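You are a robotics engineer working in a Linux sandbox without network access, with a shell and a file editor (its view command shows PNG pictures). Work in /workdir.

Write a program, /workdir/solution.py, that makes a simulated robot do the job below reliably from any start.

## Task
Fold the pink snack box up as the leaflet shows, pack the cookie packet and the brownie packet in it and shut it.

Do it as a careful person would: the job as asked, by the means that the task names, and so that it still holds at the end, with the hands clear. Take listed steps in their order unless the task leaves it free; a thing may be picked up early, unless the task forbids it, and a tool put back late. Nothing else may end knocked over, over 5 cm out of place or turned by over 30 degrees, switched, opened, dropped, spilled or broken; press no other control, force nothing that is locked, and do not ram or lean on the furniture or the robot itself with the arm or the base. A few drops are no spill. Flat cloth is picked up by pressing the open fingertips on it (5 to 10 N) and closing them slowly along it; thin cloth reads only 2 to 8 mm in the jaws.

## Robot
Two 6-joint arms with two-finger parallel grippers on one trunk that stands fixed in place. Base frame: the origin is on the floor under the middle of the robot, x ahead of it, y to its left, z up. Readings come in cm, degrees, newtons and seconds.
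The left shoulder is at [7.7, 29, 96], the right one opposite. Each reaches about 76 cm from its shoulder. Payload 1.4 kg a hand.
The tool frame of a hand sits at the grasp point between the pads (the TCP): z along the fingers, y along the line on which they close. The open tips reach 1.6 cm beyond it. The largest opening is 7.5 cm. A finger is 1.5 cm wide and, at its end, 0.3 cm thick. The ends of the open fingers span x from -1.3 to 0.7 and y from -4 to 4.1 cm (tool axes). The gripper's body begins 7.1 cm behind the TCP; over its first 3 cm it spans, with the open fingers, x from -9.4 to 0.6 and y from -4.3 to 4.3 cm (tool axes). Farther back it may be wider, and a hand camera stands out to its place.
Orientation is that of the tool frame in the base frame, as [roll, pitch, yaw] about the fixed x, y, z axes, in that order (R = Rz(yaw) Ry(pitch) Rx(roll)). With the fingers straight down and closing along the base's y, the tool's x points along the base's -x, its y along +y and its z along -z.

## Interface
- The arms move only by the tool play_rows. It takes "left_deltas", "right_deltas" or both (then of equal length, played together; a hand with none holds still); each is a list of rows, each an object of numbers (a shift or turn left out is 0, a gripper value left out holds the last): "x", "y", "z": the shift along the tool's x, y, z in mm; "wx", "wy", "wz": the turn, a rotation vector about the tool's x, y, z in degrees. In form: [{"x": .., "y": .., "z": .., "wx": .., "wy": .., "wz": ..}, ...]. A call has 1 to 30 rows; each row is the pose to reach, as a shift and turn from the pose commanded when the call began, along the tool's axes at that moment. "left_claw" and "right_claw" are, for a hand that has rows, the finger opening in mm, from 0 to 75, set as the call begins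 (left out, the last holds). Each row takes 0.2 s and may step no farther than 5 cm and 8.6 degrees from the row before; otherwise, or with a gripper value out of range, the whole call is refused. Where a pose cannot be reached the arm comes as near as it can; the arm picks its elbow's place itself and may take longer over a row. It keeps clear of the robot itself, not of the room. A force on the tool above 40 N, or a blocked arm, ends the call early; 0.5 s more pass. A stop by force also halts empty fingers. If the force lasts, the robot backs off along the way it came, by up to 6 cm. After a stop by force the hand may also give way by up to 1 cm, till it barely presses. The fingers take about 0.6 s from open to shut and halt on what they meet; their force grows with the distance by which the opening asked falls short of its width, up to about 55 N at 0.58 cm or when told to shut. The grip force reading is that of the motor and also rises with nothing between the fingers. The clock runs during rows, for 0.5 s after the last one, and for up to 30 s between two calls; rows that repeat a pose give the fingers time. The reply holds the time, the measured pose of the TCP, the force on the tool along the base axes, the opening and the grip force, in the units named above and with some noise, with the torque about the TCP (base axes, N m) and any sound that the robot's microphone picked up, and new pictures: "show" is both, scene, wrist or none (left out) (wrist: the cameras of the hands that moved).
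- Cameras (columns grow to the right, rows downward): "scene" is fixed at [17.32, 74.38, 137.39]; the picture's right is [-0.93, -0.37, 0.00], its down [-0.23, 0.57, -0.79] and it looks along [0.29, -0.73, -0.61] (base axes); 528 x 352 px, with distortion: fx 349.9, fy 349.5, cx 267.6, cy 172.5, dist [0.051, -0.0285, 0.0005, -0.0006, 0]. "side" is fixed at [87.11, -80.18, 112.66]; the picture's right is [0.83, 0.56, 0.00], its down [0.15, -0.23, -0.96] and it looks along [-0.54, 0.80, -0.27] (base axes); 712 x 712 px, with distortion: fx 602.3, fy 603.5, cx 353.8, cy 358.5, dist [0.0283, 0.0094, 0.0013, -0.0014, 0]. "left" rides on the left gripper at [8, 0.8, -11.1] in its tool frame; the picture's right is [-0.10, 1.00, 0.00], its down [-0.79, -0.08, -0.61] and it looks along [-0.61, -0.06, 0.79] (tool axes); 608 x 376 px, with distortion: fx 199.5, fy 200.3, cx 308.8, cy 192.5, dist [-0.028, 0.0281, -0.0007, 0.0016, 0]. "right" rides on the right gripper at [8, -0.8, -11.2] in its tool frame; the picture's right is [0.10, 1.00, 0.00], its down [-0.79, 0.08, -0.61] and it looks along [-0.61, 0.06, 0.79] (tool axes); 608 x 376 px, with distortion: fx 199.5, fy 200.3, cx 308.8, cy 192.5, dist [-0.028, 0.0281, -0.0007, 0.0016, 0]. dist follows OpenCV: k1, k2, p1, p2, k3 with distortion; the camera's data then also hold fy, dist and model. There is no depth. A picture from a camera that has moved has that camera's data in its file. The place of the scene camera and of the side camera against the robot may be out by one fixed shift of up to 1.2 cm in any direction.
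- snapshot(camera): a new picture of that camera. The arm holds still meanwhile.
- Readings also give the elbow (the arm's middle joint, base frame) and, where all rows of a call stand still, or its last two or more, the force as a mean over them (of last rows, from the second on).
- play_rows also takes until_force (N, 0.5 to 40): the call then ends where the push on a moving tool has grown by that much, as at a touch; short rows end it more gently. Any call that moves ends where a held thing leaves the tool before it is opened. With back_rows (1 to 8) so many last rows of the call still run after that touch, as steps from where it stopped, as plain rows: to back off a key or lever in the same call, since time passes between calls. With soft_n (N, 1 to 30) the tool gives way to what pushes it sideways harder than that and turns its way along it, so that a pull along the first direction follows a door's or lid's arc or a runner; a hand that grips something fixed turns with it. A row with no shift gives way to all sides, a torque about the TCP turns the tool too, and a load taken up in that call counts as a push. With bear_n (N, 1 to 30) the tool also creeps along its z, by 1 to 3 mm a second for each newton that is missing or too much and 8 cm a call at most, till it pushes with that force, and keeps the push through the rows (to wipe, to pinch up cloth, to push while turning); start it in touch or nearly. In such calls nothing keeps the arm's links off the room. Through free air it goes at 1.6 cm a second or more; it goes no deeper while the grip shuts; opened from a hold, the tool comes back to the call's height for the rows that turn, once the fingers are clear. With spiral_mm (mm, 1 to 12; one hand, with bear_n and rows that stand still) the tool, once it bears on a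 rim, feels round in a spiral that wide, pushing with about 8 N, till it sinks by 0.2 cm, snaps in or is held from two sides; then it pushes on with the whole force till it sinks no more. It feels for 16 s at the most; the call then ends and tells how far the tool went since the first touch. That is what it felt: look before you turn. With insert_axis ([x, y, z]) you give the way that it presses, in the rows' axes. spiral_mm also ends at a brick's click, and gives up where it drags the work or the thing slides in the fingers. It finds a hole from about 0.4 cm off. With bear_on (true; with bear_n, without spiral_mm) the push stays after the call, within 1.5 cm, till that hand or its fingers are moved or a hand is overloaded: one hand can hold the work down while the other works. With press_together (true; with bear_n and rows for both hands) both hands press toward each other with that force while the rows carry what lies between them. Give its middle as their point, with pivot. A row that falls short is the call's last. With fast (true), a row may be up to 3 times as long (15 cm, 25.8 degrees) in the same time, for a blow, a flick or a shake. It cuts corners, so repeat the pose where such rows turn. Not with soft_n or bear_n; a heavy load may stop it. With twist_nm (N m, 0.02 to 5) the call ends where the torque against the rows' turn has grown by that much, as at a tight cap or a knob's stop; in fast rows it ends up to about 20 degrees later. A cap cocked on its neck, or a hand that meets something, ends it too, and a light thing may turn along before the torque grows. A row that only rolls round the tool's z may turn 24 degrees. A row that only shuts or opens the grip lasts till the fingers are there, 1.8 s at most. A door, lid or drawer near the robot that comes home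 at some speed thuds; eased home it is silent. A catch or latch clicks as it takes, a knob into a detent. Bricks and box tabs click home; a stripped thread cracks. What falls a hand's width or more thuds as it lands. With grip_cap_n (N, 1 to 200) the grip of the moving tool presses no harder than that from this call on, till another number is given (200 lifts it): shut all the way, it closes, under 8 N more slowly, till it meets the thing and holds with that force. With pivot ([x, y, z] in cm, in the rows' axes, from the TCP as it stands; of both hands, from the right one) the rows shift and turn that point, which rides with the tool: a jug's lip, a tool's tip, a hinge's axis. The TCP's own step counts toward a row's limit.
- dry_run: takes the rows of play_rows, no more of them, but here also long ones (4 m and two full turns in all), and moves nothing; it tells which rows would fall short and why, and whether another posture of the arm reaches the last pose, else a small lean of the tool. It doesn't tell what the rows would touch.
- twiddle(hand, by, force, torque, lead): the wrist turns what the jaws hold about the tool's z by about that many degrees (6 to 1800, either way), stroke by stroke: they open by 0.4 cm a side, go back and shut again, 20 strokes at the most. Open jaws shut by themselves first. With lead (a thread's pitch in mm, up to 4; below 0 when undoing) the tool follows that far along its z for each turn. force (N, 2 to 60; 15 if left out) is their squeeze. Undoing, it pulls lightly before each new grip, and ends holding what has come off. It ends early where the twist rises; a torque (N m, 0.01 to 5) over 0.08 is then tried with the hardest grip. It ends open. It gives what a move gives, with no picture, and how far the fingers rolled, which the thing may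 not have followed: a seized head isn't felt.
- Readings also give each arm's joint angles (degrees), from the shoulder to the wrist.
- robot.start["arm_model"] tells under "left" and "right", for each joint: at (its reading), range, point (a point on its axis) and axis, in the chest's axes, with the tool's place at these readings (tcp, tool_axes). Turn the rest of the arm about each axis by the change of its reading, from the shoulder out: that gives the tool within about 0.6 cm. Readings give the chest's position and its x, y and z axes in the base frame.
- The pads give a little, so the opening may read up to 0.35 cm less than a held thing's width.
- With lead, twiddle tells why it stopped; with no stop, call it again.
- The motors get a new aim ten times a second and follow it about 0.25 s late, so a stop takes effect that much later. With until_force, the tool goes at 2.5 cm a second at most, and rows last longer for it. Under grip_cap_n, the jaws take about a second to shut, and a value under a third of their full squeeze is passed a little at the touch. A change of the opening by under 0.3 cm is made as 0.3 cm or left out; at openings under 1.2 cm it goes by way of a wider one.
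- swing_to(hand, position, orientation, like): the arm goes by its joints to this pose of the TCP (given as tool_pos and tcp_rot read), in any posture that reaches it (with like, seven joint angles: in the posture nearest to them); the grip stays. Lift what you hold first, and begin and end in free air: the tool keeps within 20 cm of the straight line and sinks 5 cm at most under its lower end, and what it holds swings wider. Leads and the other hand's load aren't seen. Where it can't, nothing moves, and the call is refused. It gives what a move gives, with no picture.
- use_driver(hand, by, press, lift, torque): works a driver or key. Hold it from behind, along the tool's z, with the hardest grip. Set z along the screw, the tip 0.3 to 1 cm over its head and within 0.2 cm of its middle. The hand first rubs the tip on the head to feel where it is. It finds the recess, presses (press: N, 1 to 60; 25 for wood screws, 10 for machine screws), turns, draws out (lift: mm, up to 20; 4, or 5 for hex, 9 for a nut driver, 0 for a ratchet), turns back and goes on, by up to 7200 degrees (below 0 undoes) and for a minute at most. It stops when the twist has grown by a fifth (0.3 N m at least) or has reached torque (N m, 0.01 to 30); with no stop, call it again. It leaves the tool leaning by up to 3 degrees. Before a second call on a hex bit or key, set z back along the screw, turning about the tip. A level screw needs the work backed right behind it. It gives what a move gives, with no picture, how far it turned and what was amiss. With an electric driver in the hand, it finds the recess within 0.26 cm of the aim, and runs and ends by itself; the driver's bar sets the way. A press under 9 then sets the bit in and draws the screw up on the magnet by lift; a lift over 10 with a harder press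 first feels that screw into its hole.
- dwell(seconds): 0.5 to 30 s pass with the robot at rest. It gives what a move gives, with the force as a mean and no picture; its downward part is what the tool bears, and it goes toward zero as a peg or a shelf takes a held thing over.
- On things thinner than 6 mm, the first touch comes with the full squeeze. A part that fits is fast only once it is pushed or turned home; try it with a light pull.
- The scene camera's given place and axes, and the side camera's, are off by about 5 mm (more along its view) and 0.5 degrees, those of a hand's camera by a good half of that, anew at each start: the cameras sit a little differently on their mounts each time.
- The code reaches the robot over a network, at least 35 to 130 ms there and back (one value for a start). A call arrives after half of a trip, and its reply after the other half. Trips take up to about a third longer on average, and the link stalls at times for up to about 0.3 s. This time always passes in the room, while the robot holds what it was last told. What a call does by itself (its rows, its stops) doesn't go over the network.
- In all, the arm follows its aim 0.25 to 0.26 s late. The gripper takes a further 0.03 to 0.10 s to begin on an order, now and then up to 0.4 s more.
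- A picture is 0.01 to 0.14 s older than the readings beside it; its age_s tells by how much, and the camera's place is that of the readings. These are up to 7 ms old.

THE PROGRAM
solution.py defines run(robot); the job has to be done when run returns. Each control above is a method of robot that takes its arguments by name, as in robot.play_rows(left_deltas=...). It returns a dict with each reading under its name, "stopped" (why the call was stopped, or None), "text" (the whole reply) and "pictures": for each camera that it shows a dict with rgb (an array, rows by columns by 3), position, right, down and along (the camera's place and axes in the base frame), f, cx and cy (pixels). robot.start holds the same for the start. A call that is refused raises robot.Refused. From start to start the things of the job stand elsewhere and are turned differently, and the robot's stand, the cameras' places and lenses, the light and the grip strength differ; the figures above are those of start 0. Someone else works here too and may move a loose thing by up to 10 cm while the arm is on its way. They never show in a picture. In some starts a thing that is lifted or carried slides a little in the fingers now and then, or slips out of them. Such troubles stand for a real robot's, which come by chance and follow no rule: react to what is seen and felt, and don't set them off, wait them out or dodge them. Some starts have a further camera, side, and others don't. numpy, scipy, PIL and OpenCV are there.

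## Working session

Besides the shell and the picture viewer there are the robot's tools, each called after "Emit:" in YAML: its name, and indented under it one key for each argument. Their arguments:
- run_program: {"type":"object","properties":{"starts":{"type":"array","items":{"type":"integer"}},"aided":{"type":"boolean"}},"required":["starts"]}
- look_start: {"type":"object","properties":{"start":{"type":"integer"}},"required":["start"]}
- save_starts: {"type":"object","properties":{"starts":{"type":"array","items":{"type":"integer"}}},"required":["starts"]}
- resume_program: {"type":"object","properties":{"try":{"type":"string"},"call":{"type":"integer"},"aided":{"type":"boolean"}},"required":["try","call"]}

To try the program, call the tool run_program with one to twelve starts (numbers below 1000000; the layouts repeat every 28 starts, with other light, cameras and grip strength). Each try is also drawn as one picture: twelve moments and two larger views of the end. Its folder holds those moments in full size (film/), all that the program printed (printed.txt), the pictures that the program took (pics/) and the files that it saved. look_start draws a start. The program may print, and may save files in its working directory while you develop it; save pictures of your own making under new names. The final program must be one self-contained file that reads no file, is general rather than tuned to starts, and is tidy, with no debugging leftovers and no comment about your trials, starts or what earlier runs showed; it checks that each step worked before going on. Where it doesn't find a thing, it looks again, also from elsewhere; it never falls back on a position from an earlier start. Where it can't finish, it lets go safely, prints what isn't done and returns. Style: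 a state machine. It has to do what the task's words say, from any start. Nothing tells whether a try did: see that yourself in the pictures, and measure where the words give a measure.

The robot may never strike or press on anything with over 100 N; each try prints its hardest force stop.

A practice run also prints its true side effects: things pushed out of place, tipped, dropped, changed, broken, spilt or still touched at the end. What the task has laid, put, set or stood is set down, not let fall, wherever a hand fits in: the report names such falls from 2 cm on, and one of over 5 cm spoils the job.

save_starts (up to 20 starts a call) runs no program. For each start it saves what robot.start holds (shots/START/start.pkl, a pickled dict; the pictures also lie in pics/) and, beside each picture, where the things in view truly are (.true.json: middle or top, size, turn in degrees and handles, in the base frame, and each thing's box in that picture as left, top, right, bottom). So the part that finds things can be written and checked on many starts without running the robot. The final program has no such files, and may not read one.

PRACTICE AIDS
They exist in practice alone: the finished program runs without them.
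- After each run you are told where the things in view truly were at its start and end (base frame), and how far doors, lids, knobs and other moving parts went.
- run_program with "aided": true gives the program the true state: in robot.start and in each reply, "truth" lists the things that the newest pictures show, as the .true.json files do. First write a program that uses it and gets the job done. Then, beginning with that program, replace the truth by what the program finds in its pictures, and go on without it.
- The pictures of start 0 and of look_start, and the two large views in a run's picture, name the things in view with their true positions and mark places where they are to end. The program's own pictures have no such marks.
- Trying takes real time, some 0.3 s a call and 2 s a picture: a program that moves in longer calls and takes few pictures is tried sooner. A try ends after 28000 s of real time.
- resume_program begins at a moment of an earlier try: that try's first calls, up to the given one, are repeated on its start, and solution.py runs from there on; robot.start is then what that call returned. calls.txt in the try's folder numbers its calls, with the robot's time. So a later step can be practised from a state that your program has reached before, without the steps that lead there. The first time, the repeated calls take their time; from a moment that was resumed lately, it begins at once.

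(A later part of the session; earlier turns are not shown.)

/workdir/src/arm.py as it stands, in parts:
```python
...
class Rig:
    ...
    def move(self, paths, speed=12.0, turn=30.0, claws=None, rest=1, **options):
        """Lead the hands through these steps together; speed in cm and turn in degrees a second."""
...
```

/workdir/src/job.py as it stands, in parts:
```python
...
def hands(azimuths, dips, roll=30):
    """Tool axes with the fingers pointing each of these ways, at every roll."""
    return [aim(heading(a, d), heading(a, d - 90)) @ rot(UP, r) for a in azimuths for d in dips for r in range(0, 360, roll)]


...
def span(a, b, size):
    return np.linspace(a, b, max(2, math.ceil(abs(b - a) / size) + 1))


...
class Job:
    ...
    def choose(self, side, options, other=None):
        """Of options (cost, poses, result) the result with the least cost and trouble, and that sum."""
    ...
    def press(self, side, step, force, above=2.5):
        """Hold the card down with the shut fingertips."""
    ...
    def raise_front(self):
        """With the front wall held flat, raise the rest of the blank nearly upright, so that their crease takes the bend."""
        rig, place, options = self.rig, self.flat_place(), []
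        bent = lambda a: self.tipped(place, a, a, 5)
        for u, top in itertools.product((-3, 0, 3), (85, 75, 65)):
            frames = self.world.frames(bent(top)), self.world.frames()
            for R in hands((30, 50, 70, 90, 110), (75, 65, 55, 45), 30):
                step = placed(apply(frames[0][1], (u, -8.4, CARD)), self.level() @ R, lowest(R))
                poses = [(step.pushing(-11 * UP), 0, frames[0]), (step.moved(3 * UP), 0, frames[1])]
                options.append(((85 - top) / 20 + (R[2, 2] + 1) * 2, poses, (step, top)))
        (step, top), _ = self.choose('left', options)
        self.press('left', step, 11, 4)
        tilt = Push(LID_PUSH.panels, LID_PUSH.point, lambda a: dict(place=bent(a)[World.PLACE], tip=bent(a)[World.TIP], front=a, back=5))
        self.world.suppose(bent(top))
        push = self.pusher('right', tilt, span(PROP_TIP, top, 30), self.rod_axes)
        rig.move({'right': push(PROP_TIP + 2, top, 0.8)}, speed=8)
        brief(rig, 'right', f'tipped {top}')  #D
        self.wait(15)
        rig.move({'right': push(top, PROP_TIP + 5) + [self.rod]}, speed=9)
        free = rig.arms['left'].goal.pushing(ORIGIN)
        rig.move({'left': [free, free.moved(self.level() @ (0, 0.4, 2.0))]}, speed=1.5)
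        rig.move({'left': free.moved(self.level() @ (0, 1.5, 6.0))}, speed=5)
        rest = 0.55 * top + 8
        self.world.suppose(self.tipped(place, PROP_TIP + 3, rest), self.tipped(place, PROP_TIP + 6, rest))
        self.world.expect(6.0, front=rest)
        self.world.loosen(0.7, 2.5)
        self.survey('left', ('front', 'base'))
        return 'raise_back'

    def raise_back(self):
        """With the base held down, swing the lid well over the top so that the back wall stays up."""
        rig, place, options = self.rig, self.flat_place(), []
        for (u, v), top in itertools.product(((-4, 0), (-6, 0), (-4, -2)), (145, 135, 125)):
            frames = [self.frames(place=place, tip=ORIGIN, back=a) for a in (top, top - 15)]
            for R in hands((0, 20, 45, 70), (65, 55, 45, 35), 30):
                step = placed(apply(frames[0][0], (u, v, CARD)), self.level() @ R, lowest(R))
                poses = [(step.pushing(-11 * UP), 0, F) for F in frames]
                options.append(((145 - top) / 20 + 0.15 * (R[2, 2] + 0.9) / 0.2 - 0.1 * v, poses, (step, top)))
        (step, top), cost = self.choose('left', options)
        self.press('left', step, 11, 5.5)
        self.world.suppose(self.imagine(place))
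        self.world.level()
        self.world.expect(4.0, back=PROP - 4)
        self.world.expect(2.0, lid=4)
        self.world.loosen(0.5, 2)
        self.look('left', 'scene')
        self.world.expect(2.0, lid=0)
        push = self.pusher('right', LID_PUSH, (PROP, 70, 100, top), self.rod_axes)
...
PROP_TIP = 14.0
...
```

```bash
cd /workdir && cat src/model.py && cat src/dev.py src/devv.py mk.sh
```

```text
# ---------------------------------------------------------------- the box
# Box frame: x along the long walls, y toward the lid, z up from the table; cm.
CARD = 0.26
HALF_X, HALF_Y, WALL = 8.83, 6.15, 5.33


def _mirror(points):
    return [(-x, y) for x, y in points[::-1]]


def _panels():
    """name: (parent, point on the crease, axis of the fold, outline on the flat blank)."""
    arc = [(math.cos(a), -11.48 + math.sin(a)) for a in np.radians([180, 135, 90, 45, 0])]
    tuck = [(7.33, 23.45), (7.33, 26.2), (6.8, 27.4), (5.6, 27.95)]
    P = {'base': (None, (0, 0), (1, 0), [(-8.83, -6.15), (8.83, -6.15), (8.83, 6.15), (-8.83, 6.15)]),
         'front': ('base', (0, -6.15), (-1, 0),
                   [(-8.5, -11.48)] + arc + [(8.5, -11.48), (8.5, -6.15), (-8.5, -6.15)]),
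         'back': ('base', (0, 6.15), (1, 0), [(-8.5, 6.15), (8.5, 6.15), (8.5, 11.48), (-8.5, 11.48)]),
         'lid': ('back', (0, 11.48), (1, 0), [(-7.69, 11.48), (7.69, 11.48), (7.69, 23.45), (-7.69, 23.45)]),
         'tuck': ('lid', (0, 23.45), (1, 0), tuck + _mirror(tuck))}
    ear = [(8.5, 6.5), (13.8, 6.5), (14.2, 6.9), (14.2, 9.7), (11.7, 11.08), (8.5, 11.3)]
    inner = [(14.81, -5.95), (19.9, -5.68), (19.9, -4.4), (20.17, -4.2), (20.17, -2.3), (19.9, -2.1)]
    wing = [(7.69, 11.7), (8.5, 11.8), (9.2, 12.2), (10.2, 13.27), (11.25, 14.85), (12.12, 16.75),
            (12.12, 21.25), (7.69, 22.8)]
    for s, sign in (('R', 1), ('L', -1)):
        for name, parent, x, outline in (
                ('ear_f', 'front', 8.5, [(a, -b) for a, b in ear[::-1]]),
                ('ear_b', 'back', 8.5, ear),
                ('outer', 'base', 8.83, [(8.83, -6.28), (14.14, -6.28), (14.14, 6.28), (8.83, 6.28)]),
                ('top', 'outer' + s, 14.14, [(14.14, -5.98), (14.81, -5.98), (14.81, 5.98), (14.14, 5.98)]),
                ('inner', 'top' + s, 14.81, inner + [(a, -b) for a, b in inner[::-1]]),
                ('wing', 'lid', 7.69, wing)):
            P[name + s] = (parent, (sign * x, 0), (0, -sign), outline if sign > 0 else _mirror(outline))
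    return P


PANELS = _panels()
NAMES = list(PANELS)
HINGES = NAMES[1:]
PARENT = [-1] + [NAMES.index(PANELS[n][0]) for n in HINGES]
PIVOT = np.array([[*PANELS[n][1], CARD / 2] for n in NAMES])
AXIS = np.array([[*PANELS[n][2], 0.0] for n in NAMES])
OUTLINE = [np.array(PANELS[n][3], float) for n in NAMES]
CARRIES = np.eye(len(NAMES), dtype=bool)
for _k in range(1, len(NAMES)):
    CARRIES[:, _k] |= CARRIES[:, PARENT[_k]]


def panel_frames(B, angles):
    """For each panel, the map from the flat blank to where the panel is."""
    frames = [B]
    for k in range(1, len(NAMES)):
        R = rot(AXIS[k], angles[k - 1])
        frames.append(frames[PARENT[k]] @ pose(R, PIVOT[k] - R @ PIVOT[k]))
    return np.array(frames)


def fold_state(**angles):
    return np.array([float(angles.get(n, angles.get(n[:-1], 0.0))) for n in HINGES])


def inside(outline, P):
    a, b = outline, np.roll(outline, -1, 0)
    x, y = P[:, :1], P[:, 1:2]
    crosses = (a[:, 1] > y) != (b[:, 1] > y)
    at = a[:, 0] + (y - a[:, 1]) * (b[:, 0] - a[:, 0]) / (b[:, 1] - a[:, 1] + 1e-12)
    return (crosses & (x < at)).sum(1) % 2 == 1


def _edge_points(spacing=0.45):
    """Points on the panels' rims: panel, place, outward normal, and the panel joined there (-1: cut edge)."""
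    rows = []
    slots = [np.array([(x - 0.22, y - 1.2), (x - 0.22, y + 1.2), (x + 0.22, y + 1.2), (x + 0.22, y - 1.2)])
             for x in (-8.13, 8.13) for y in (-3.25, 3.25)]
    for k, outline in list(enumerate(OUTLINE)) + [(0, s) for s in slots]:
        for a, b in zip(outline, np.roll(outline, -1, 0)):
            length = np.linalg.norm(b - a)
            if length < 0.9:
                continue
            n = np.array([b[1] - a[1], a[0] - b[0]]) / length
            for s in np.linspace(0.3, length - 0.3, max(2, int(length / spacing))):
                p = a + (b - a) * s / length
                joined = [j for j in range(len(NAMES)) if (PARENT[j] == k or PARENT[k] == j)
                          and inside(OUTLINE[j], (p + 0.05 * n)[None])[0]]
                near = any(inside(OUTLINE[j], (p + 0.3 * n)[None])[0] for j in range(len(NAMES)) if j != k)
                if joined and PARENT[k] == joined[0]:
                    continue
                rows.append([k, *p, CARD / 2, *n, 0, joined[0] if joined else -1, near, not any(outline is o for o in OUTLINE)])
    rows = np.array(rows, float)
    return rows[:, 0].astype(int), rows[:, 1:4], rows[:, 4:7], rows[:, 7].astype(int), rows[:, 9] > 0


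RIM_PANEL, RIM_POINT, RIM_NORMAL, RIM_JOINED, RIM_SLOT = _edge_points()


def first_hit(frames, eye, targets):
    """Along the rays from the eye through the targets: the first panel met, and at what share of the way."""
    share = np.full(len(targets), np.inf)
    panel = np.full(len(targets), -1)
    for k, F in enumerate(frames):
        e = (eye - F[:3, 3]) @ F[:3, :3]
        d = (targets - eye) @ F[:3, :3]
        for z in (0.0, CARD):
            s = (z - e[2]) / np.where(np.abs(d[:, 2]) < 1e-9, 1e-9, d[:, 2])
            P = e[:2] + d[:, :2] * s[:, None]
            i = np.nonzero((s > 0) & (s < share) & (P > OUTLINE[k].min(0)).all(1) & (P < OUTLINE[k].max(0)).all(1))[0]
            i = i[inside(OUTLINE[k], P[i])]
            share[i], panel[i] = s[i], k
    return panel, share


def _fences():
    """For each panel, the lines (normal, offset) of its convex hull, padded to one length."""
    fences = []
    for outline in OUTLINE:
        a = cv2.convexHull(outline.astype(np.float32))[:, 0].astype(float)
        n = (np.roll(a, -1, 0) - a)[:, ::-1] * (1, -1)
        n *= np.sign(((a - a.mean(0)) * n).sum(1))[:, None] / np.linalg.norm(n, axis=1, keepdims=True)
        fences.append(np.resize(np.c_[n, -(a * n).sum(1)], (12, 3)))
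    return np.array(fences)


FENCES = _fences()


def panel_gaps(frames, balls):
    """The gap between each panel and each ball."""
    P = (balls[None, :, :3] - frames[:, None, :3, 3]) @ frames[:, :3, :3]
    beside = (P[..., :2] @ FENCES[..., :2].transpose(0, 2, 1) + FENCES[:, None, :, 2]).max(-1)
    return np.hypot(np.maximum(beside, 0), P[..., 2] - CARD / 2) - CARD / 2 - balls[:, 3]


# ---------------------------------------------------------------- the hand
FINGER_BALLS = 48


@functools.lru_cache(None)
def hand_balls(opening):
    """Balls (x, y, z, radius in the tool frame) that cover the fingers, the gripper and its camera."""
    balls = []
    for sign in (-1, 1):
        for z, xs, r in ((1.4, (0.4, -0.4), 0.22), (0.7, (0.45, -0.2, -0.8), 0.25), (0.0, (0.5, -0.4, -1.2), 0.28),
                         (-0.8, (0.55, -0.5, -1.6), 0.38), (-1.8, (0.5, -0.8, -2.0), 0.6),
                         (-3.0, (0.3, -1.2, -2.6), 0.85), (-4.4, (0.1, -1.8, -3.7), 1.15),
                         (-5.8, (0.0, -2.5, -5.0, -7.5), 1.2)):
            balls += [(x, sign * (opening / 2 + r), z, r) for x in xs]
    balls += [(x, y, -7.9, 1.6) for x in (-0.6, -3.1, -5.7, -8.2) for y in (-3.3, -1.1, 1.1, 3.3)]
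    balls += [(-4.4, 0, z, 3.4) for z in (-11, -14, -16.7)]
    balls += [(x, 0, -11.5, 0.8) for x in (0.5, 2.5, 4.5, 6.3)] + [(8.2, 0, -11.4, 1.7)]
    return np.array(balls)


def arm_balls(side, T, opening):
    """The hand's balls and those of the arm's links, in the base frame."""
    hand = hand_balls(round(float(opening), 1))
    S, E, P, W = solve_arm(side, T)[2]
    links = [(*(W + (P - W) * s), 3.8) for s in (0.5, 1.0)]
    links += [(*(P + (E - P) * s), 3.8) for s in np.linspace(0.15, 1, 7)]
    links += [(*(E + (S - E) * s), 4.5) for s in np.linspace(0.15, 1, 6)]
    return np.vstack([np.c_[apply(T, hand[:, :3]), hand[:, 3]], links])
import pickle, os, builtins, glob, json
from PIL import Image
np.set_printoptions(precision=2, suppress=True, linewidth=160)
REAL = 'runs' in os.getcwd()
_out = open('out.txt', 'w') if REAL else None
def print(*a, **k):
    builtins.print(*a, file=_out, flush=True)
TRUE = {'front wall':'front','back wall':'back','right front ear':'ear_fR','left front ear':'ear_fL','right back ear':'ear_bR','left back ear':'ear_bL','right outer wall':'outerR','left outer wall':'outerL','right wall top':'topR','left wall top':'topL','right inner wall':'innerR','left inner wall':'innerL','lid':'lid','right lid wing':'wingR','left lid wing':'wingL','tuck flap':'tuck'}
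def truth_of(rep):
    out = {}
    for t in rep.get('truth') or []:
        n = t['name']
        out['box' if n == 'pink snack box' else TRUE.get(n[15:], n)] = t
    return out
SHORT = lambda k: k.replace('ear_', 'e').replace('outer', 'o').replace('inner', 'i').replace('top', 't').replace('wing', 'w').replace('front', 'F').replace('back', 'B')
_last = {}
def tline(rep, full=False):
    t = truth_of(rep); b = t.get('box'); now = {SHORT(k): round(t[k]['now']) for k in HINGES if k in t}
    if b: now['box'] = f"{b['centre'][0]},{b['centre'][1]},{b['yaw']:.0f}" + (f",t{b['tilt']},z{b['centre'][2]}" if b['tilt'] else '')
    out = ' '.join(f'{k}={v}' for k, v in now.items() if (v != 0 if full else v != _last.get(k, 0)))
    _last.update(now); return out
class Spy:
    def __init__(s, robot): s.robot = robot; s.start = robot.start; s.log = [dict(robot.start, call='start', n=0)]; s.n = 0; s.rig = None
    def __getattr__(s, name):
        if name.startswith('__'): raise AttributeError(name)
        def f(**k):
            r = getattr(s.robot, name)(**k); s.n += 1
            e = dict(r, call=name, n=s.n, wall=time.time())
            if s.rig:
                e['cmd'] = {h: a.command.copy() for h, a in s.rig.arms.items()}; e['x'] = s.rig.world.x.copy(); e['P'] = s.rig.world.P.astype('f4') if name == 'snapshot' else None
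                if name == 'snapshot': e['balls'] = s.rig.balls()
            s.log.append(e)
            if r.get('stopped'): print(s.n, 'STOP', r['stopped'])
            for l in r['text'].split('\n'):
                if ('sound' in l or 'heard' in l or 'click' in l or 'thud' in l or 'short' in l) : print(s.n, '  >>', l[:150])
            return r
        return f
def brief(g, h, tag='', at=None):
    if not REAL: return
    a = g.arms[h]; B = g.world.box(); at = a.goal.at if at is None else at; f = lambda v, n: ','.join(f'{x:.{n}f}' for x in v)
    print(g.robot.n, tag, h[0], f(apply(inv(B) @ a.pose(), at), 1), 'F', f(B[:3, :3].T @ a.force(), 0), 'w', round(a.opening, 2), tline(g.reply))
def use_truth(g, spread=2.0):
    for k, t in truth_of(g.reply).items():
        if k in HINGES: g.world.expect(spread if abs(t['now']) > 0.5 else 0.3, **{k: t['now']})
def report(g, fit, views, tag=''):
    if not REAL: return
    W = g.world; t = truth_of(g.robot.log[-1]); b = t.get('box')
    for v in views: Image.fromarray(overlay(W, v, 1)).save(f'o{g.robot.n:03d}_{v.name}.jpg', quality=90)
    err = ' '.join(f"{SHORT(k)}={W.angle(k):.0f}" + (f"/{t[k]['now']:.0f}" if k in t else '') for k in HINGES if W.doubt(k) > 0.4 and (abs(W.angle(k) - t[k]['now']) > 2.5 if k in t else abs(W.angle(k)) > 3))
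    x = W.x[W.PLACE]
    print(g.robot.n, 'look', tag, '+'.join(v.name[0] for v in views), f"{fit['share']:.2f} n{fit['seen'].sum():.0f}", (f"d {x[0]-b['centre'][0]:.1f},{x[1]-b['centre'][1]:.1f},{(x[2]-b['yaw']+180)%360-180:.1f}" if b else f'{x}'), err, f'tip {W.x[40]:.0f}/{b["tilt"] if b else 0}' if W.x[40] > 1 else '')
def explain(j, side, cost, poses, other):
    import sys
    tr = [j.rig.trouble(side, T, w, F, other) for T, w, F in poses]; n = int(np.argmax(tr)); T, w, F = poses[n]; who = sys._getframe(1)
    while who.f_code.co_name in ('choose', 'plan_push', 'pusher'): who = who.f_back
    if max(tr) < (0.7 if REAL else float(os.environ.get('TR', 0.7))) or (who.f_code.co_name in ('plan_ear', 'place_blank') and cost > 3.9): return
    gaps = j.rig.gaps(side, T, w, F, other); i = np.maximum(ROOM - gaps, 0).argmax(); S_ = T; T = as_step(T).T; b = arm_balls(side, T, w); pg = panel_gaps(F, b)[:, i]
    what = NAMES[pg.argmin()] if pg.min() < gaps[i] + 0.01 else 'table' if b[i, 2] - b[i, 3] - j.world.x[36] < gaps[i] + 0.01 else 'shelf' if b[i, 0] < 25 else 'other'
    print(' plan', who.f_code.co_name, side[0], f'cost {cost:.1f} worst {n}/{len(poses)} {tr[n]:.1f} strain {j.rig.arms[side].strain(S_):.1f} ball {i} gap {gaps[i]:.1f} {what}', solve_arm(side, T)[0].round().astype(int))
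def shot(g, *cams, tag=''):
    fit, views = g.look(*cams); report(g, fit, views, tag); return fit
def down(p, yaw=0, tilt=0, head=None):
    R = rot(UP, yaw) @ np.diag([-1.0, 1, -1]); a = math.radians(yaw if head is None else head)
    return pose(rot([math.sin(a), -math.cos(a), 0], tilt) @ R, p)
def dev_begin(g):
    W = g.world; b = truth_of(g.reply)['box']
    for i, v in zip(range(37, 40), (*b['centre'][:2], b['yaw'])): W.forget(i, v, 0.4)
    for h in BASE: g.swing(h, g.arms[h].pose())
    c = np.array(b['centre'])
    for h, sg in (('right', -1), ('left', 1)):
        hd = math.degrees(math.atan2(c[1]-sg*30, c[0]-6)); dist = math.hypot(c[1]-sg*30, c[0]-6); t0 = np.clip((dist-38)*2, 8, 45)
        if h == 'right': g.move({'left': down((28, 46, 97))}, speed=20)
        for k, (yaw, z, w) in enumerate(((0, 12, 7.5), (55, 9, 0), (-55, 9, 7.5))):
            T = down(c + (0, 0, z), hd+yaw, t0, hd); T[:3, 3] += -T[:3, 0]*[3, 3, 0]
            while slack(h, T) < 5: T[:2, 3] -= (cos(hd), sin(hd))
            g.move({h: T}, speed=20, turn=40, claws={h: w}); g.look(h, *(['scene'] if (h, k) == ('right', 0) else []))
        if h == 'right': g.move({'right': down((30, -22, 95), 30, 10)}, speed=20, turn=40)
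def start_no():
    return int(re.findall(r'start(\d+)', os.getcwd())[-1]) if REAL else int(os.environ.get('ST', 21))
import re
VAR = lambda: start_no() // 28
def key_of(rep): return f"{start_no()}_{rep['time']:.1f}_{rep['left_tool_pos'][0]:.1f}_{rep['right_tool_pos'][1]:.1f}"
def run(robot):
    s = Spy(robot); state = 'begin'
    if robot.start['time'] <= 1: job = Job(s)
    else:
        found = []
        for f in glob.glob(f'/workdir/runs/*start{start_no()}*/ck_*.key'):
            k = json.load(open(f)); found.append((abs(k['time'] - robot.start['time']) + sum(np.abs(np.subtract(k[n], robot.start[n])).sum() for n in ('left_tool_pos', 'right_tool_pos')), f))
        d, f = min(found); print('resume', f, round(d, 2))
        state, s.n, job = pickle.load(open(f[:-4] + '.pkl', 'rb')); job = thaw(job); job.rig.robot = s; job.rig.take(robot.start)
        state = RESUME_AS or state
    s.rig = g = job.rig
    try:
        count = 0
        while state and state != STOP_AT and count < 60:
            state = getattr(job, state)(); count += 1
            if 'time' not in s.log[-1]: g.take(s.dwell(seconds=0.5))
            last = s.log[-1]; print(f"== {s.n} t{last['time']:.0f} ->", state, tline(last, True) if REAL else '')
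            if REAL:
                g.robot = None; reply, g.reply = g.reply, None
                pickle.dump((state, s.n, freeze(job)), open(f'ck_{s.n:03d}_{state}.pkl', 'wb')); g.robot, g.reply = s, reply
                json.dump({'time': last['time'], **{n: list(map(float, last[n])) for n in ('left_tool_pos', 'right_tool_pos')}}, open(f'ck_{s.n:03d}_{state}.key', 'w'))
    except Exception:
        import traceback; print(traceback.format_exc())
    finally:
        if REAL: pickle.dump(s.log, open('log.pkl', 'wb'))
def freeze(o, memo=None):
    memo = {} if memo is None else memo
    if type(o).__name__ in ('Job', 'Rig', 'Arm', 'World', 'Step'):
        if id(o) not in memo:
            memo[id(o)] = d = {'__class': type(o).__name__}; d.update({k: freeze(v, memo) for k, v in o.__dict__.items()})
        return memo[id(o)]
    return {k: freeze(v, memo) for k, v in o.items()} if isinstance(o, dict) else o
def thaw(d, memo=None):
    memo = {} if memo is None else memo
    if isinstance(d, dict) and '__class' in d:
        if id(d) not in memo:
            memo[id(d)] = o = object.__new__(globals()[d['__class']]); o.__dict__.update({k: thaw(v, memo) for k, v in d.items() if k != '__class'})
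        return memo[id(d)]
    return {k: thaw(v, memo) for k, v in d.items()} if isinstance(d, dict) else d
STOP_AT = RESUME_AS = None
def overlay(W, view, scale=2, x=None):
    T = W.camera(view, x); fr = W.frames(x); im = cv2.resize(view.rgb, None, fx=scale, fy=scale, interpolation=cv2.INTER_CUBIC)
    X, panel, u, n, gap, w = W.rim(view, T, fr, (W.x if x is None else x)[W.FOLD])
    if len(X):
        d, found = W.seek(view, u, n, gap, np.full(len(u), 3.0))
        for a, g_, f, dd in zip(u, gap, found, d):
            cv2.circle(im, tuple(int(v) for v in (a+0.5)*scale), 2 if scale > 1 else 1, ((0,255,0) if g_ else (0,255,255)) if f and abs(dd) < 1.6 else ((255,0,0) if g_ else (255,160,0)), -1)
    return im
#!/bin/bash
# mk.sh [STOP_AT [RESUME_AS]] ; extra experiment file in $X
cat src/kin.py src/model.py src/see.py src/arm.py src/job.py src/devv.py src/dev.py $X > solution.py
[ -n "$1" ] && echo "STOP_AT = '$1'" >> solution.py
[ -n "$2" ] && echo "RESUME_AS = '$2'" >> solution.py
python3 -m py_compile solution.py
```

```bash
cd /workdir && cat src/see.py; cat src/kin.py
```

```text
# ---------------------------------------------------------------- seeing
class View:
    """One picture with its lens, and the images that edges are sought in."""

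    def __init__(self, name, picture):
        self.name, self.rgb = name, np.ascontiguousarray(picture['rgb'][..., :3])
        self.f = np.array([picture['f'], picture.get('fy', picture['f'])])
        self.c = np.array([picture['cx'], picture['cy']])
        self.dist = np.array(picture.get('dist', np.zeros(5)), float)
        axes = np.column_stack([picture['right'], picture['down'], picture['along']])
        self.given = pose(Rotation.from_matrix(axes).as_matrix(), picture['position'])
        self.size = np.array(self.rgb.shape[1::-1])
        im = cv2.GaussianBlur(self.rgb.astype(np.float32), (0, 0), 0.7)
        self.red = im[..., 0] - im[..., 1]
        self.light = np.log(im[..., 0] + im[..., 1] + im[..., 2] + 15)
        self.pink = pink_mask(im).astype(np.float32)
        self.nudge = np.zeros(6)
        self.joints = None
        self.balls = np.zeros((0, 4))

    def project(self, T, X):
        P = (X - T[:3, 3]) @ T[:3, :3]
        z = np.maximum(P[..., 2], 0.2)
        x, y = P[..., 0] / z, P[..., 1] / z
        k1, k2, p1, p2, k3 = self.dist
        r = np.minimum(x * x + y * y, 4.0)
        s = 1 + r * (k1 + r * (k2 + r * k3))
        u = np.stack([x * s + 2 * p1 * x * y + p2 * (r + 2 * x * x), y * s + p1 * (r + 2 * y * y) + 2 * p2 * x * y], -1)
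        return np.where(P[..., 2:] > 0.2, u * self.f + self.c, -1e4)

    def slopes(self, T, X):
        """How the pixels move with the points: n x 2 x 3."""
        u = self.project(T, X)
        return np.stack([(self.project(T, X + 0.01 * e) - u) * 100 for e in np.eye(3)], -1)

    def rays(self, T, pixels):
        K = np.array([[self.f[0], 0, self.c[0]], [0, self.f[1], self.c[1]], [0, 0, 1]])
        x = cv2.undistortPoints(np.asarray(pixels, float).reshape(-1, 1, 2), K, self.dist).reshape(-1, 2)
        return np.c_[x, np.ones(len(x))] @ T[:3, :3].T

    def within(self, u, margin=3):
        return ((u > margin) & (u < self.size - 1 - margin)).all(-1)

    def fingertip(self, near):
        """The pixel of a dark fingertip that stands out clearly against the card near this one, or None."""
        corner = np.round(near).astype(int) - (14, 14)
        patch = self.rgb[corner[1]:corner[1] + 30, corner[0]:corner[0] + 29, 0].astype(np.float32)
        dark, bright = np.percentile(patch, (3, 80))
        mask = cv2.resize(patch, None, fx=4, fy=4, interpolation=cv2.INTER_CUBIC) < (dark + bright) / 2
        labels = cv2.connectedComponents(mask.astype(np.uint8))[1]
        label = np.bincount(labels[-12, 36:80], minlength=2)[1:].argmax() + 1
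        ys, xs = np.nonzero(labels == label)
        if bright < 2 * dark or len(ys) < 300 or not 12 < ys.min() < 90:
            return None
        top, wedge = ys < ys.min() + 8, ys < ys.min() + 20
        tip = corner + (np.array([xs[top].mean(), ys.min()]) + 0.5) / 4 - 0.5
        around = sample(self.pink, (tip + np.array([(-5, 0), (-3, -3), (0, -4), (3, -3), (5, 0)]))[None])
        return tip if np.ptp(xs[top]) < 28 and np.ptp(xs[wedge]) < 44 and around.min() > 0.5 else None

    def top_view(self, T, image, xs, ys, z):
        X = np.stack(np.broadcast_arrays(xs[:, None], ys[None, :], z), -1)
        u = self.project(T, X).astype(np.float32)
        return cv2.remap(image, u[..., 0], u[..., 1], cv2.INTER_LINEAR), self.within(u, 1), X


def hidden(balls, eye, X):
    """Which points lie behind these balls."""
    d, c = X - eye, balls[:, :3] - eye
    length = np.linalg.norm(d, axis=1, keepdims=True)
    along = (d / length) @ c.T
    across = (c * c).sum(1) - along ** 2
    reach = balls[:, 3] * 1.15 + 0.25
    return ((along > 3.0) & (along < length + 0.5 * reach) & (across < reach ** 2)).any(1)


def sample(image, u):
    u = np.clip(u, -5, 5000).astype(np.float32)
    return cv2.remap(image, u[..., 0], u[..., 1], cv2.INTER_LINEAR, borderMode=cv2.BORDER_REPLICATE)


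def pink_mask(im):
    r, g, b = im[..., 0] + 1, im[..., 1] + 1, im[..., 2] + 1
    return (r > 70) & (g < 0.88 * r) & (g > 0.42 * r) & (b > 0.85 * g) & (b < 1.03 * r)


def shifted(T, x):
    return T @ pose(from_turn(x[:3]), x[3:6])


class World:
    """What is known of the box and of the cameras' and joints' errors, as one Gaussian estimate."""
    OFFSET = {'left': slice(0, 6), 'right': slice(6, 12)}
    MOUNT = {'left': slice(12, 18), 'right': slice(18, 24), 'scene': slice(24, 30), 'side': slice(30, 36)}
    TABLE, PLACE, TIP, FOLD = 36, slice(37, 40), slice(40, 43), slice(43, 43 + len(HINGES))
    SIZE = 43 + len(HINGES)
    NUDGE = np.array([0.3, 0.3, 0.3, 0.15, 0.15, 0.15])

    def __init__(self, start):
        self.x = np.zeros(self.SIZE)
        self.x[self.TABLE] = 76.0
        spread = ([1.5, 1.5, 2, 3, 3, 3] * 2 + [0.4, 0.4, 0.4, 0.25, 0.25, 0.25] * 2 + [0.5, 0.5, 0.5, 0.8, 0.8, 1.0] * 2
                  + [0.5, 50, 50, 90, 0.01, 0.01, 0.01] + [0.01] * len(HINGES))
        self.P = np.diag(np.square(spread))
        self.lens = {s: inv(read_pose(start, s)) @ View(s, start['pictures'][s]).given for s in BASE}

    def box(self, x=None):
        x = self.x if x is None else x
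        (px, py, yaw), (a, b, lift) = x[self.PLACE], x[self.TIP]
        return pose(rot(UP, yaw) @ from_turn([a, b, 0]), [px, py, x[self.TABLE] + lift])

    def frames(self, x=None):
        x = self.x if x is None else x
        return panel_frames(self.box(x), x[self.FOLD])

    def index(self, name):
        return self.FOLD.start + HINGES.index(name)

    def angle(self, name):
        return float(self.x[self.index(name)])

    def doubt(self, name):
        return math.sqrt(self.P[self.index(name), self.index(name)])

    def forget(self, i, value, spread):
        self.x[i] = value
        self.P[i, :] = self.P[:, i] = 0
        self.P[i, i] = spread ** 2

    def expect(self, spread=10.0, **angles):
        for name, value in angles.items():
            self.forget(self.index(name), value, spread)

    def suppose(self, x, toward=None):
        """Take this state of the box, which may also lie some way toward another."""
        self.x[self.PLACE.start:] = x[self.PLACE.start:]
        if toward is not None:
            self.P = self.P + np.outer(toward - x, toward - x)

    def level(self):
        """The box stands flat on the table."""
        for i in range(self.TIP.start, self.TIP.stop):
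            self.forget(i, 0, 0.01)

    def loosen(self, shift=0.5, turn=2.0):
        i = np.arange(self.SIZE)[self.PLACE]
        self.P[i, i] += np.square([shift, shift, turn])

    def camera(self, view, x=None, nudge=None):
        x = self.x if x is None else x
        T = view.given
        if view.name in BASE:
            T = forward(view.name, view.joints + x[self.OFFSET[view.name]])[0] @ self.lens[view.name]
        return shifted(shifted(T, x[self.MOUNT[view.name]]), view.nudge if nudge is None else nudge)

    def rim(self, view, T, frames, angles):
        """The rim points that this view should show: place, panel, pixel, normal in the picture, kind."""
        F = frames[RIM_PANEL]
        X = np.einsum('nij,nj->ni', F[:, :3, :3], RIM_POINT) + F[:, :3, 3]
        N = np.einsum('nij,nj->ni', F[:, :3, :3], RIM_NORMAL)
        Z = F[:, :3, 2]
        along = np.cross(Z, N)
        sight = X - T[:3, 3]
        sight /= np.linalg.norm(sight, axis=1, keepdims=True)
        facing = (Z * sight).sum(1)
        out = np.cross(along, sight) * np.sign(facing)[:, None]
        spread = np.linalg.norm(out, axis=1, keepdims=True)
        out /= np.maximum(spread, 1e-6)
        crease = RIM_JOINED >= 0
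        N2 = np.einsum('nij,nj->ni', frames[RIM_JOINED][:, :3, :3], RIM_NORMAL)
        bent = np.abs(angles[RIM_JOINED - 1])
        behind = crease & ((N2 * out).sum(1) < 0)
        X = X + np.where(crease[:, None], np.where(behind[:, None], out, -Z * np.sign(facing)[:, None]),
                         Z * np.sign((Z * out).sum(1))[:, None]) * CARD / 2
        u = view.project(T, X)
        keep = view.within(u) & (spread[:, 0] > 0.3) & (np.abs(facing) > 0.08) & (~crease | behind) & (~crease | (bent > 25))
        i = np.nonzero(keep)[0]
        i = i[~hidden(view.balls, T[:3, 3], X[i])]
        depth = np.linalg.norm(X[i] - T[:3, 3], axis=1)
        step = (out[i] * (depth / view.f[0] * 2.5)[:, None])
        _, share = first_hit(frames, T[:3, 3], X[i] - 0.2 * step)
        beyond, far = first_hit(frames, T[:3, 3], X[i] + step)
        free = share > 1 - 0.45 / np.maximum(np.abs(facing[i]), 0.3) / depth
        gap = (beyond < 0) | (RIM_SLOT[i] & (beyond == 0))
        free &= gap | ((far - 1) * depth > 0.7)
        i, gap = i[free], gap[free]
        t = view.project(T, X[i] + 0.05 * along[i]) - u[i]
        n = np.c_[t[:, 1], -t[:, 0]] / np.linalg.norm(t, axis=1, keepdims=True)
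        n *= np.sign(((view.project(T, X[i] + 0.05 * out[i]) - u[i]) * n).sum(1))[:, None]
        return X[i], RIM_PANEL[i], u[i], n, gap, np.minimum(1.0, np.linalg.norm(t, axis=1) * 9 / 5)

    @staticmethod
    def seek(view, u, n, gap, reach):
        """Along each normal, the offset of the likeliest edge within its reach, and whether there is one."""
        most = int(np.ceil(reach.max())) + 3
        s = np.arange(-most, most + 0.1, 0.5)
        Q = u[:, None] + n[:, None] * s[None, :, None]
        t = np.c_[-n[:, 1], n[:, 0]][:, None] * 1.3
        red, light = ((sample(im, Q) + sample(im, Q + t) + sample(im, Q - t)) / 3 for im in (view.red, view.light))
        pink = sample(view.pink, Q) * view.within(Q, 1)
        s = s[5:-5]
        level = np.maximum(red[:, :-10], 25)
        cut = (red[:, 3:-7] - red[:, 7:-3]) / level * (red[:, 10:] < 0.6 * level) * view.within(Q[:, 10:], 1)
        shade = np.abs(light[:, 3:-7] - light[:, 7:-3]) * pink[:, 10:]
        strength = np.where(gap[:, None], cut / 0.22, shade / 0.035) * pink[:, :-10]
        score = np.minimum(strength, 2.0 + 0.1 * strength) * np.exp(-0.7 * (s / reach[:, None]) ** 2)
        peak = np.zeros_like(strength, bool)
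        peak[:, 1:-1] = (strength[:, 1:-1] >= strength[:, :-2]) & (strength[:, 1:-1] > strength[:, 2:])
        score *= peak & (np.abs(s) <= reach[:, None]) & (strength > 1)
        k = np.clip(score.argmax(1), 1, len(s) - 2)
        i = np.arange(len(k))
        a, b, c = strength[i, k - 1], strength[i, k], strength[i, k + 1]
        return s[k] + 0.5 * np.clip(0.5 * (a - c) / np.minimum(a - 2 * b + c, -1e-6), -0.5, 0.5), score[i, k] > 0

    def jacobian(self, view, x, nudge, X, panel, frames):
        """How points on the panels move, as the camera sees it, with the estimate and the view's own nudge."""
        J = np.zeros((len(X), 3, self.SIZE + 6))
        T, B = self.camera(view, x, nudge), frames[0]
        own = list(range(self.SIZE)[self.MOUNT[view.name]]) + list(range(self.SIZE, self.SIZE + 6))
        if view.name in BASE:
            own += list(range(self.SIZE)[self.OFFSET[view.name]])
        for j in own:
            y = np.r_[x, nudge]
            y[j] += 0.01
            J[:, :, j] = (apply(T @ inv(self.camera(view, y[:-6], y[-6:])), X) - X) * 100
        for j in range(self.TABLE, self.FOLD.start):
            y = x.copy()
            y[j] += 0.01
            J[:, :, j] = (apply(self.box(y) @ inv(B), X) - X) * 100
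        for k in range(1, len(NAMES)):
            moved = CARRIES[k, panel]
            axis, pivot = frames[k][:3, :3] @ AXIS[k], apply(frames[k], PIVOT[k])
            J[moved, :, self.FOLD.start + k - 1] = np.cross(axis, X[moved] - pivot) * math.pi / 180
        return J

    def fit(self, views, rounds=9, guess=None):
        """Bring the estimate to the edges in these views. Gives it, its covariance and how well it agrees."""
        m = self.SIZE
        mean = np.r_[self.x, np.zeros(6 * len(views))]
        P = np.zeros((len(mean),) * 2)
        P[:m, :m] = self.P
        P[m:, m:] = np.diag(np.concatenate([(self.NUDGE * (1 if v.name in BASE else 0.05)) ** 2 for v in views]))
        prior, y, C = np.linalg.inv(P), mean.copy(), P
        if guess is not None:
            y[:m] = guess
        for turn in range(rounds):
            H, g = prior.copy(), prior @ (mean - y)
            frames = self.frames(y[:m])
            seen, agreed = np.zeros(len(NAMES)), np.zeros(len(NAMES))
            for k, view in enumerate(views):
                cols = np.r_[:m, m + 6 * k:m + 6 * k + 6]
                T = self.camera(view, y[:m], y[cols[-6:]])
                X, panel, u, n, gap, weight = self.rim(view, T, frames, y[self.FOLD])
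                if len(X) < 3:
                    continue
                J = self.jacobian(view, y[:m], y[cols[-6:]], X, panel, frames)
                J = np.einsum('ni,nij,njk->nk', n, view.slopes(T, X), J)
                spread = np.sqrt(np.maximum(((J @ P[np.ix_(cols, cols)]) * J).sum(1), 0))
                reach = np.clip(2.5 * np.minimum(spread, 14) * 0.62 ** turn, 2.5, 35)
                d, found = self.seek(view, u, n, gap, reach)
                noise = np.where(gap, 1.0, 1.6) * np.maximum(1.0, reach / 3)
                w = found * weight / noise ** 2 / (1 + (d / np.maximum(0.9, reach / 2.5)) ** 2)
                H[np.ix_(cols, cols)] += J.T @ (J * w[:, None])
                g[cols] += J.T @ (w * d)
                np.add.at(seen, panel, weight * np.where(gap, 1.0, 0.5))
                np.add.at(agreed, panel, weight * np.where(gap, 1.0, 0.5) * found * (np.abs(d) < 1.6))
            C = np.linalg.inv(H)
            y = y + C @ g
        return {'x': y[:m], 'P': (C[:m, :m] + C[:m, :m].T) / 2, 'nudges': y[m:].reshape(-1, 6), 'seen': seen,
                'agreed': agreed, 'share': agreed.sum() / max(seen.sum(), 1.0)}

    def agreement(self, views, nudges, x):
        """How many more of the rim points show where this estimate has them than don't."""
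        frames, score = self.frames(x), 0.0
        for view, nudge in zip(views, nudges):
            _, _, u, n, gap, weight = self.rim(view, self.camera(view, x, nudge), frames, x[self.FOLD])
            if len(u):
                d, found = self.seek(view, u, n, gap, np.full(len(u), 4.0))
                score += (weight * np.where(gap, 1.0, 0.5) * (1.5 * found * np.exp(-(d / 3) ** 2) - 0.5)).sum()
        return score

    def search(self, views):
        """A fit, for which each fold that is in doubt is also tried at angles far from the expected one."""
        fit = self.fit(views)
        for name in [n for n in HINGES if self.doubt(n) > 3.5]:
            i, x, scores = self.index(name), fit['x'].copy(), {}
            for x[i] in np.arange(max(self.x[i] - 6 * self.doubt(name), -4), self.x[i] + 6 * self.doubt(name), 3.0):
                scores[x[i]] = self.agreement(views, fit['nudges'], x)
            best = max(scores, key=scores.get)
            if abs(best - fit['x'][i]) > 3 and scores[best] > self.agreement(views, fit['nudges'], fit['x']) + 2:
                self.forget(i, best, 3.5)
                fit = self.fit(views)
        fit['score'] = self.agreement(views, fit['nudges'], fit['x'])
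        return fit

    def accept(self, fit, views):
        self.x, self.P = fit['x'], fit['P']
        for view, nudge in zip(views, fit['nudges']):
            view.nudge = nudge

    def fit_tips(self, view, opening):
        """Correct a hand camera's mount by where its own fingertips show against the card."""
        side, count = view.name, 0
        cols = np.arange(self.SIZE)[self.MOUNT[side]]
        for sign in ((-1, 1) if opening > 1 else (0,)):
            X = np.array([[0.72, sign * (opening / 2 + 0.14), 1.6]])
            at = lambda m: view.project(shifted(self.lens[side], m), X)[0]
            u = at(self.x[cols])
            found = view.fingertip(u)
            if found is None:
                continue
            J = np.zeros((2, self.SIZE))
            J[:, cols] = np.array([(at(self.x[cols] + 0.01 * e) - u) * 100 for e in np.eye(6)]).T
            weight = np.linalg.inv(J @ self.P @ J.T + np.eye(2) * 0.5 ** 2)
            if (found - u) @ weight @ (found - u) > 12:
                continue
            K = self.P @ J.T @ weight
            self.x = self.x + K @ (found - u)
            self.P = self.P - K @ J @ self.P
            count += 1
        return count
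import collections
import functools
import itertools
import math
import time

import cv2
import numpy as np
from scipy.spatial.distance import cdist
from scipy.spatial.transform import Rotation

UP = np.array([0.0, 0.0, 1.0])


def unit(v):
    v = np.asarray(v, float)
    return v / np.linalg.norm(v)


def cos(deg):
    return math.cos(math.radians(deg))


def sin(deg):
    return math.sin(math.radians(deg))


def cross(a, b):
    return np.array([a[1] * b[2] - a[2] * b[1], a[2] * b[0] - a[0] * b[2], a[0] * b[1] - a[1] * b[0]])


def rot(axis, deg):
    return Rotation.from_rotvec(unit(axis) * math.radians(deg)).as_matrix()


def pose(R=None, p=(0, 0, 0)):
    T = np.eye(4)
    if R is not None:
        T[:3, :3] = R
    T[:3, 3] = p
    return T


def inv(T):
    return pose(T[:3, :3].T, -T[:3, :3].T @ T[:3, 3])


def apply(T, P):
    return np.asarray(P, float) @ T[:3, :3].T + T[:3, 3]


def turn_of(R):
    return np.degrees(Rotation.from_matrix(R).as_rotvec())


def from_turn(w):
    return Rotation.from_rotvec(np.radians(w)).as_matrix()


def aim(z, x):
    """Tool axes with the fingers along z and the camera side as near to x as may be."""
    z = unit(z)
    x = unit(np.asarray(x, float) - z * np.dot(x, z))
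    return np.column_stack([x, cross(z, x), z])


def blend(A, B, s):
    R = A[:3, :3] @ from_turn(s * turn_of(A[:3, :3].T @ B[:3, :3]))
    return pose(R, A[:3, 3] + s * (B[:3, 3] - A[:3, 3]))


BASE = {'left': np.array([6.0, 30.0, 96.0]), 'right': np.array([6.0, -30.0, 96.0])}
UPPER, FORE, FORE_BEND, LINK4, LINK6, TOOL_OFF = 26.4, 25.22, 13.77, 7.4, 16.65, 4.4
LIMITS = np.array([[-148, 173], [-88, 118], [2, 175], [-88, 88], [2, 178], [-118, 118]], float)


def solve_arm(side, T):
    """Joint angles (base, shoulder, elbow, pitch, swing, roll), the spare reach and the link points."""
    x, z, p = T[:3, 0], T[:3, 2], T[:3, 3]
    W = p - TOOL_OFF * x - LINK6 * z - BASE[side]
    a = math.atan2(W[1], W[0])
    r = np.array([math.cos(a), math.sin(a), 0.0])
    n = np.array([-r[1], r[0], 0.0])
    swing = math.asin(np.clip(z @ n, -1, 1))
    dip = math.atan2(-z[2], z @ r)
    d = math.cos(dip) * r - math.sin(dip) * UP
    P = W - LINK4 * d - 2.0 * r
    u, v = P @ r, P[2]
    L = math.hypot(u, v)
    spare = UPPER + FORE - L
    c = np.clip((L * L - UPPER ** 2 - FORE ** 2) / (2 * UPPER * FORE), -1, 1)
    bend = math.acos(c)
    lean = math.atan2(u, v) - math.atan2(FORE * math.sin(bend), UPPER + FORE * c)
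    q2, q3 = math.degrees(lean), math.degrees(bend) + FORE_BEND
    q4 = math.degrees(dip) + 90 - q2 - q3
    x0 = cross(n, d)
    q6 = math.degrees(math.atan2(cross(x0, x) @ z, x0 @ x))
    q = np.array([math.degrees(a), q2, q3, q4, 90 + math.degrees(swing), q6])
    S = BASE[side] + 2.0 * r
    elbow = S + UPPER * (math.sin(lean) * r + math.cos(lean) * UP)
    return q, spare, np.array([S, elbow, S + P, BASE[side] + W])


def forward(side, q):
    """Tool pose at these joint angles, and the Jacobian there (metres and radians)."""
    a, q2, q3, q4, q5, q6 = np.radians(q)
    r = np.array([math.cos(a), math.sin(a), 0.0])
    n = np.array([-r[1], r[0], 0.0])
    S = BASE[side] + 2.0 * r
    E = S + UPPER * (math.sin(q2) * r + math.cos(q2) * UP)
    b = q2 + q3 - math.radians(FORE_BEND)
    P = E + FORE * (math.sin(b) * r + math.cos(b) * UP)
    dip = q2 + q3 + q4 - math.pi / 2
    d = math.cos(dip) * r - math.sin(dip) * UP
    W = P + LINK4 * d
    z = math.sin(q5) * d - math.cos(q5) * n
    x0 = cross(n, d)
    x = math.cos(q6) * x0 + math.sin(q6) * cross(z, x0)
    T = pose(np.column_stack([x, cross(z, x), z]), W + TOOL_OFF * x + LINK6 * z)
    axes = np.array([UP, n, n, n, -x0, z])
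    points = np.array([BASE[side], S, E, P, W, W])
    return T, np.vstack([np.cross(axes, T[:3, 3] - points).T / 100, axes.T])


def slack(side, T):
    """How far the pose is from the arm's limits, in degrees (below 0: out of reach)."""
    q, spare, _ = solve_arm(side, T)
    m = min((q - LIMITS[:, 0]).min(), (LIMITS[:, 1] - q).min())
    return min(m, (spare - 0.3) * 10)


def read_pose(reply, side):
    R = Rotation.from_euler('xyz', reply[side + '_tcp_rot'], degrees=True).as_matrix()
    return pose(R, reply[side + '_tool_pos'])
```

```bash
cd /workdir && python3 - <<'E'
s=open('src/job.py').read()
s=s.replace("span(PROP_TIP, top, 30), self.rod_axes)\n        rig.move({'right': push(PROP_TIP + 2, top, 0.8)}","span(PROP_TIP + 5, top, 30), self.rod_axes)\n        rig.move({'right': push(PROP_TIP + 5, top, 0.8)}")
s=s.replace("itertools.product(((-4, 0), (-6, 0), (-4, -2)), (145, 135, 125))","itertools.product(((-4, 0), (-6, 0), (-4, -2), (-4, 2), (-7, 2)), (145, 135, 125))")
s=s.replace("hands((0, 20, 45, 70), (65, 55, 45, 35), 30)","hands((-15, 0, 15, 30, 45, 70), (65, 55, 45, 35), 30)")
s=s.replace("- 0.1 * v, poses, (step, top)))\n        (step, top), cost = self.choose('left', options)\n        self.press('left', step, 11, 5.5)","+ 0.1 * (2 - v), poses, (step, top)))\n        (step, top), cost = self.choose('left', options)\n        self.press('left', step, 11, 5.5)")
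open('src/job.py','w').write(s)
E
./mk.sh && time python3 fake.py 25 2>&1 | tail -30; time python3 fake.py 21 2>&1 | tail -30
```

```text
== 18 t26 -> lift_ear 
plan_ear ('ear_fL', 'left') 0.12 [ 0.12  0.   -0.99] holder [ 5.47 -7.57  0.4 ] [ 0.21  0.03 -0.98]
== 37 t63 -> place_blank 
place ear_fL left [ 1.   -0.03  0.  ] 85 True 2 2 0.23 [ 42.   6. -95.] 0.0
== 47 t74 -> prop_lid 
 plan prop_lid r cost 1.3 worst 0/2 0.9 strain 0.0 ball 48 gap 0.5 other [  9  66  74 -15 159  27]
== 57 t90 -> raise_front 
== 69 t129 -> raise_back 
 plan raise_back l cost 2.9 worst 1/2 2.8 strain 0.0 ball 14 gap -0.8 wingL [-11  60  69  58  55  11]
 plan raise_back r cost 1.8 worst 0/4 0.9 strain 0.0 ball 48 gap 0.6 other [  9  66  75 -16 159  27]
== 83 t211 -> take_front 
route left lack 0.17
== 98 t236 -> fold_ears 
shift to [ 44.   0. -90.]
== 120 t286 -> hand_over 
== 130 t300 -> fold_ears 
== 147 t341 -> fold_side 
side [ 0.    0.26 -0.97] -1 50
== 168 t369 -> None 
time 369 calls 168
== 18 t26 -> lift_ear 
plan_ear ('ear_fL', 'left') 0.12 [ 0.12  0.   -0.99] holder [ 4.85 -8.81  0.42] [-0.02  0.21 -0.98]
== 37 t63 -> place_blank 
place ear_fL left [ 0.92 -0.39  0.  ] 85 True 2 2 0.31 [ 38.  13. -95.] 0.2
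== 47 t74 -> prop_lid 
== 57 t90 -> raise_front 
== 69 t129 -> raise_back 
 plan raise_back l cost 2.9 worst 1/2 2.8 strain 0.0 ball 14 gap -0.8 wingL [-3 51 86 54 57 21]
== 83 t210 -> take_front 
route left lack 0.68
== 98 t233 -> fold_ears 
shift to [ 43.  13. -90.]
== 120 t284 -> hand_over 
== 130 t300 -> fold_ears 
== 147 t341 -> fold_side 
side [ 0.    0.37 -0.93] 0 50
== 168 t368 -> None 
time 368 calls 168
real	0m44.879s
user	0m44.019s
sys	0m0.384s

real	0m42.905s
user	0m42.585s
sys	0m0.361s
```

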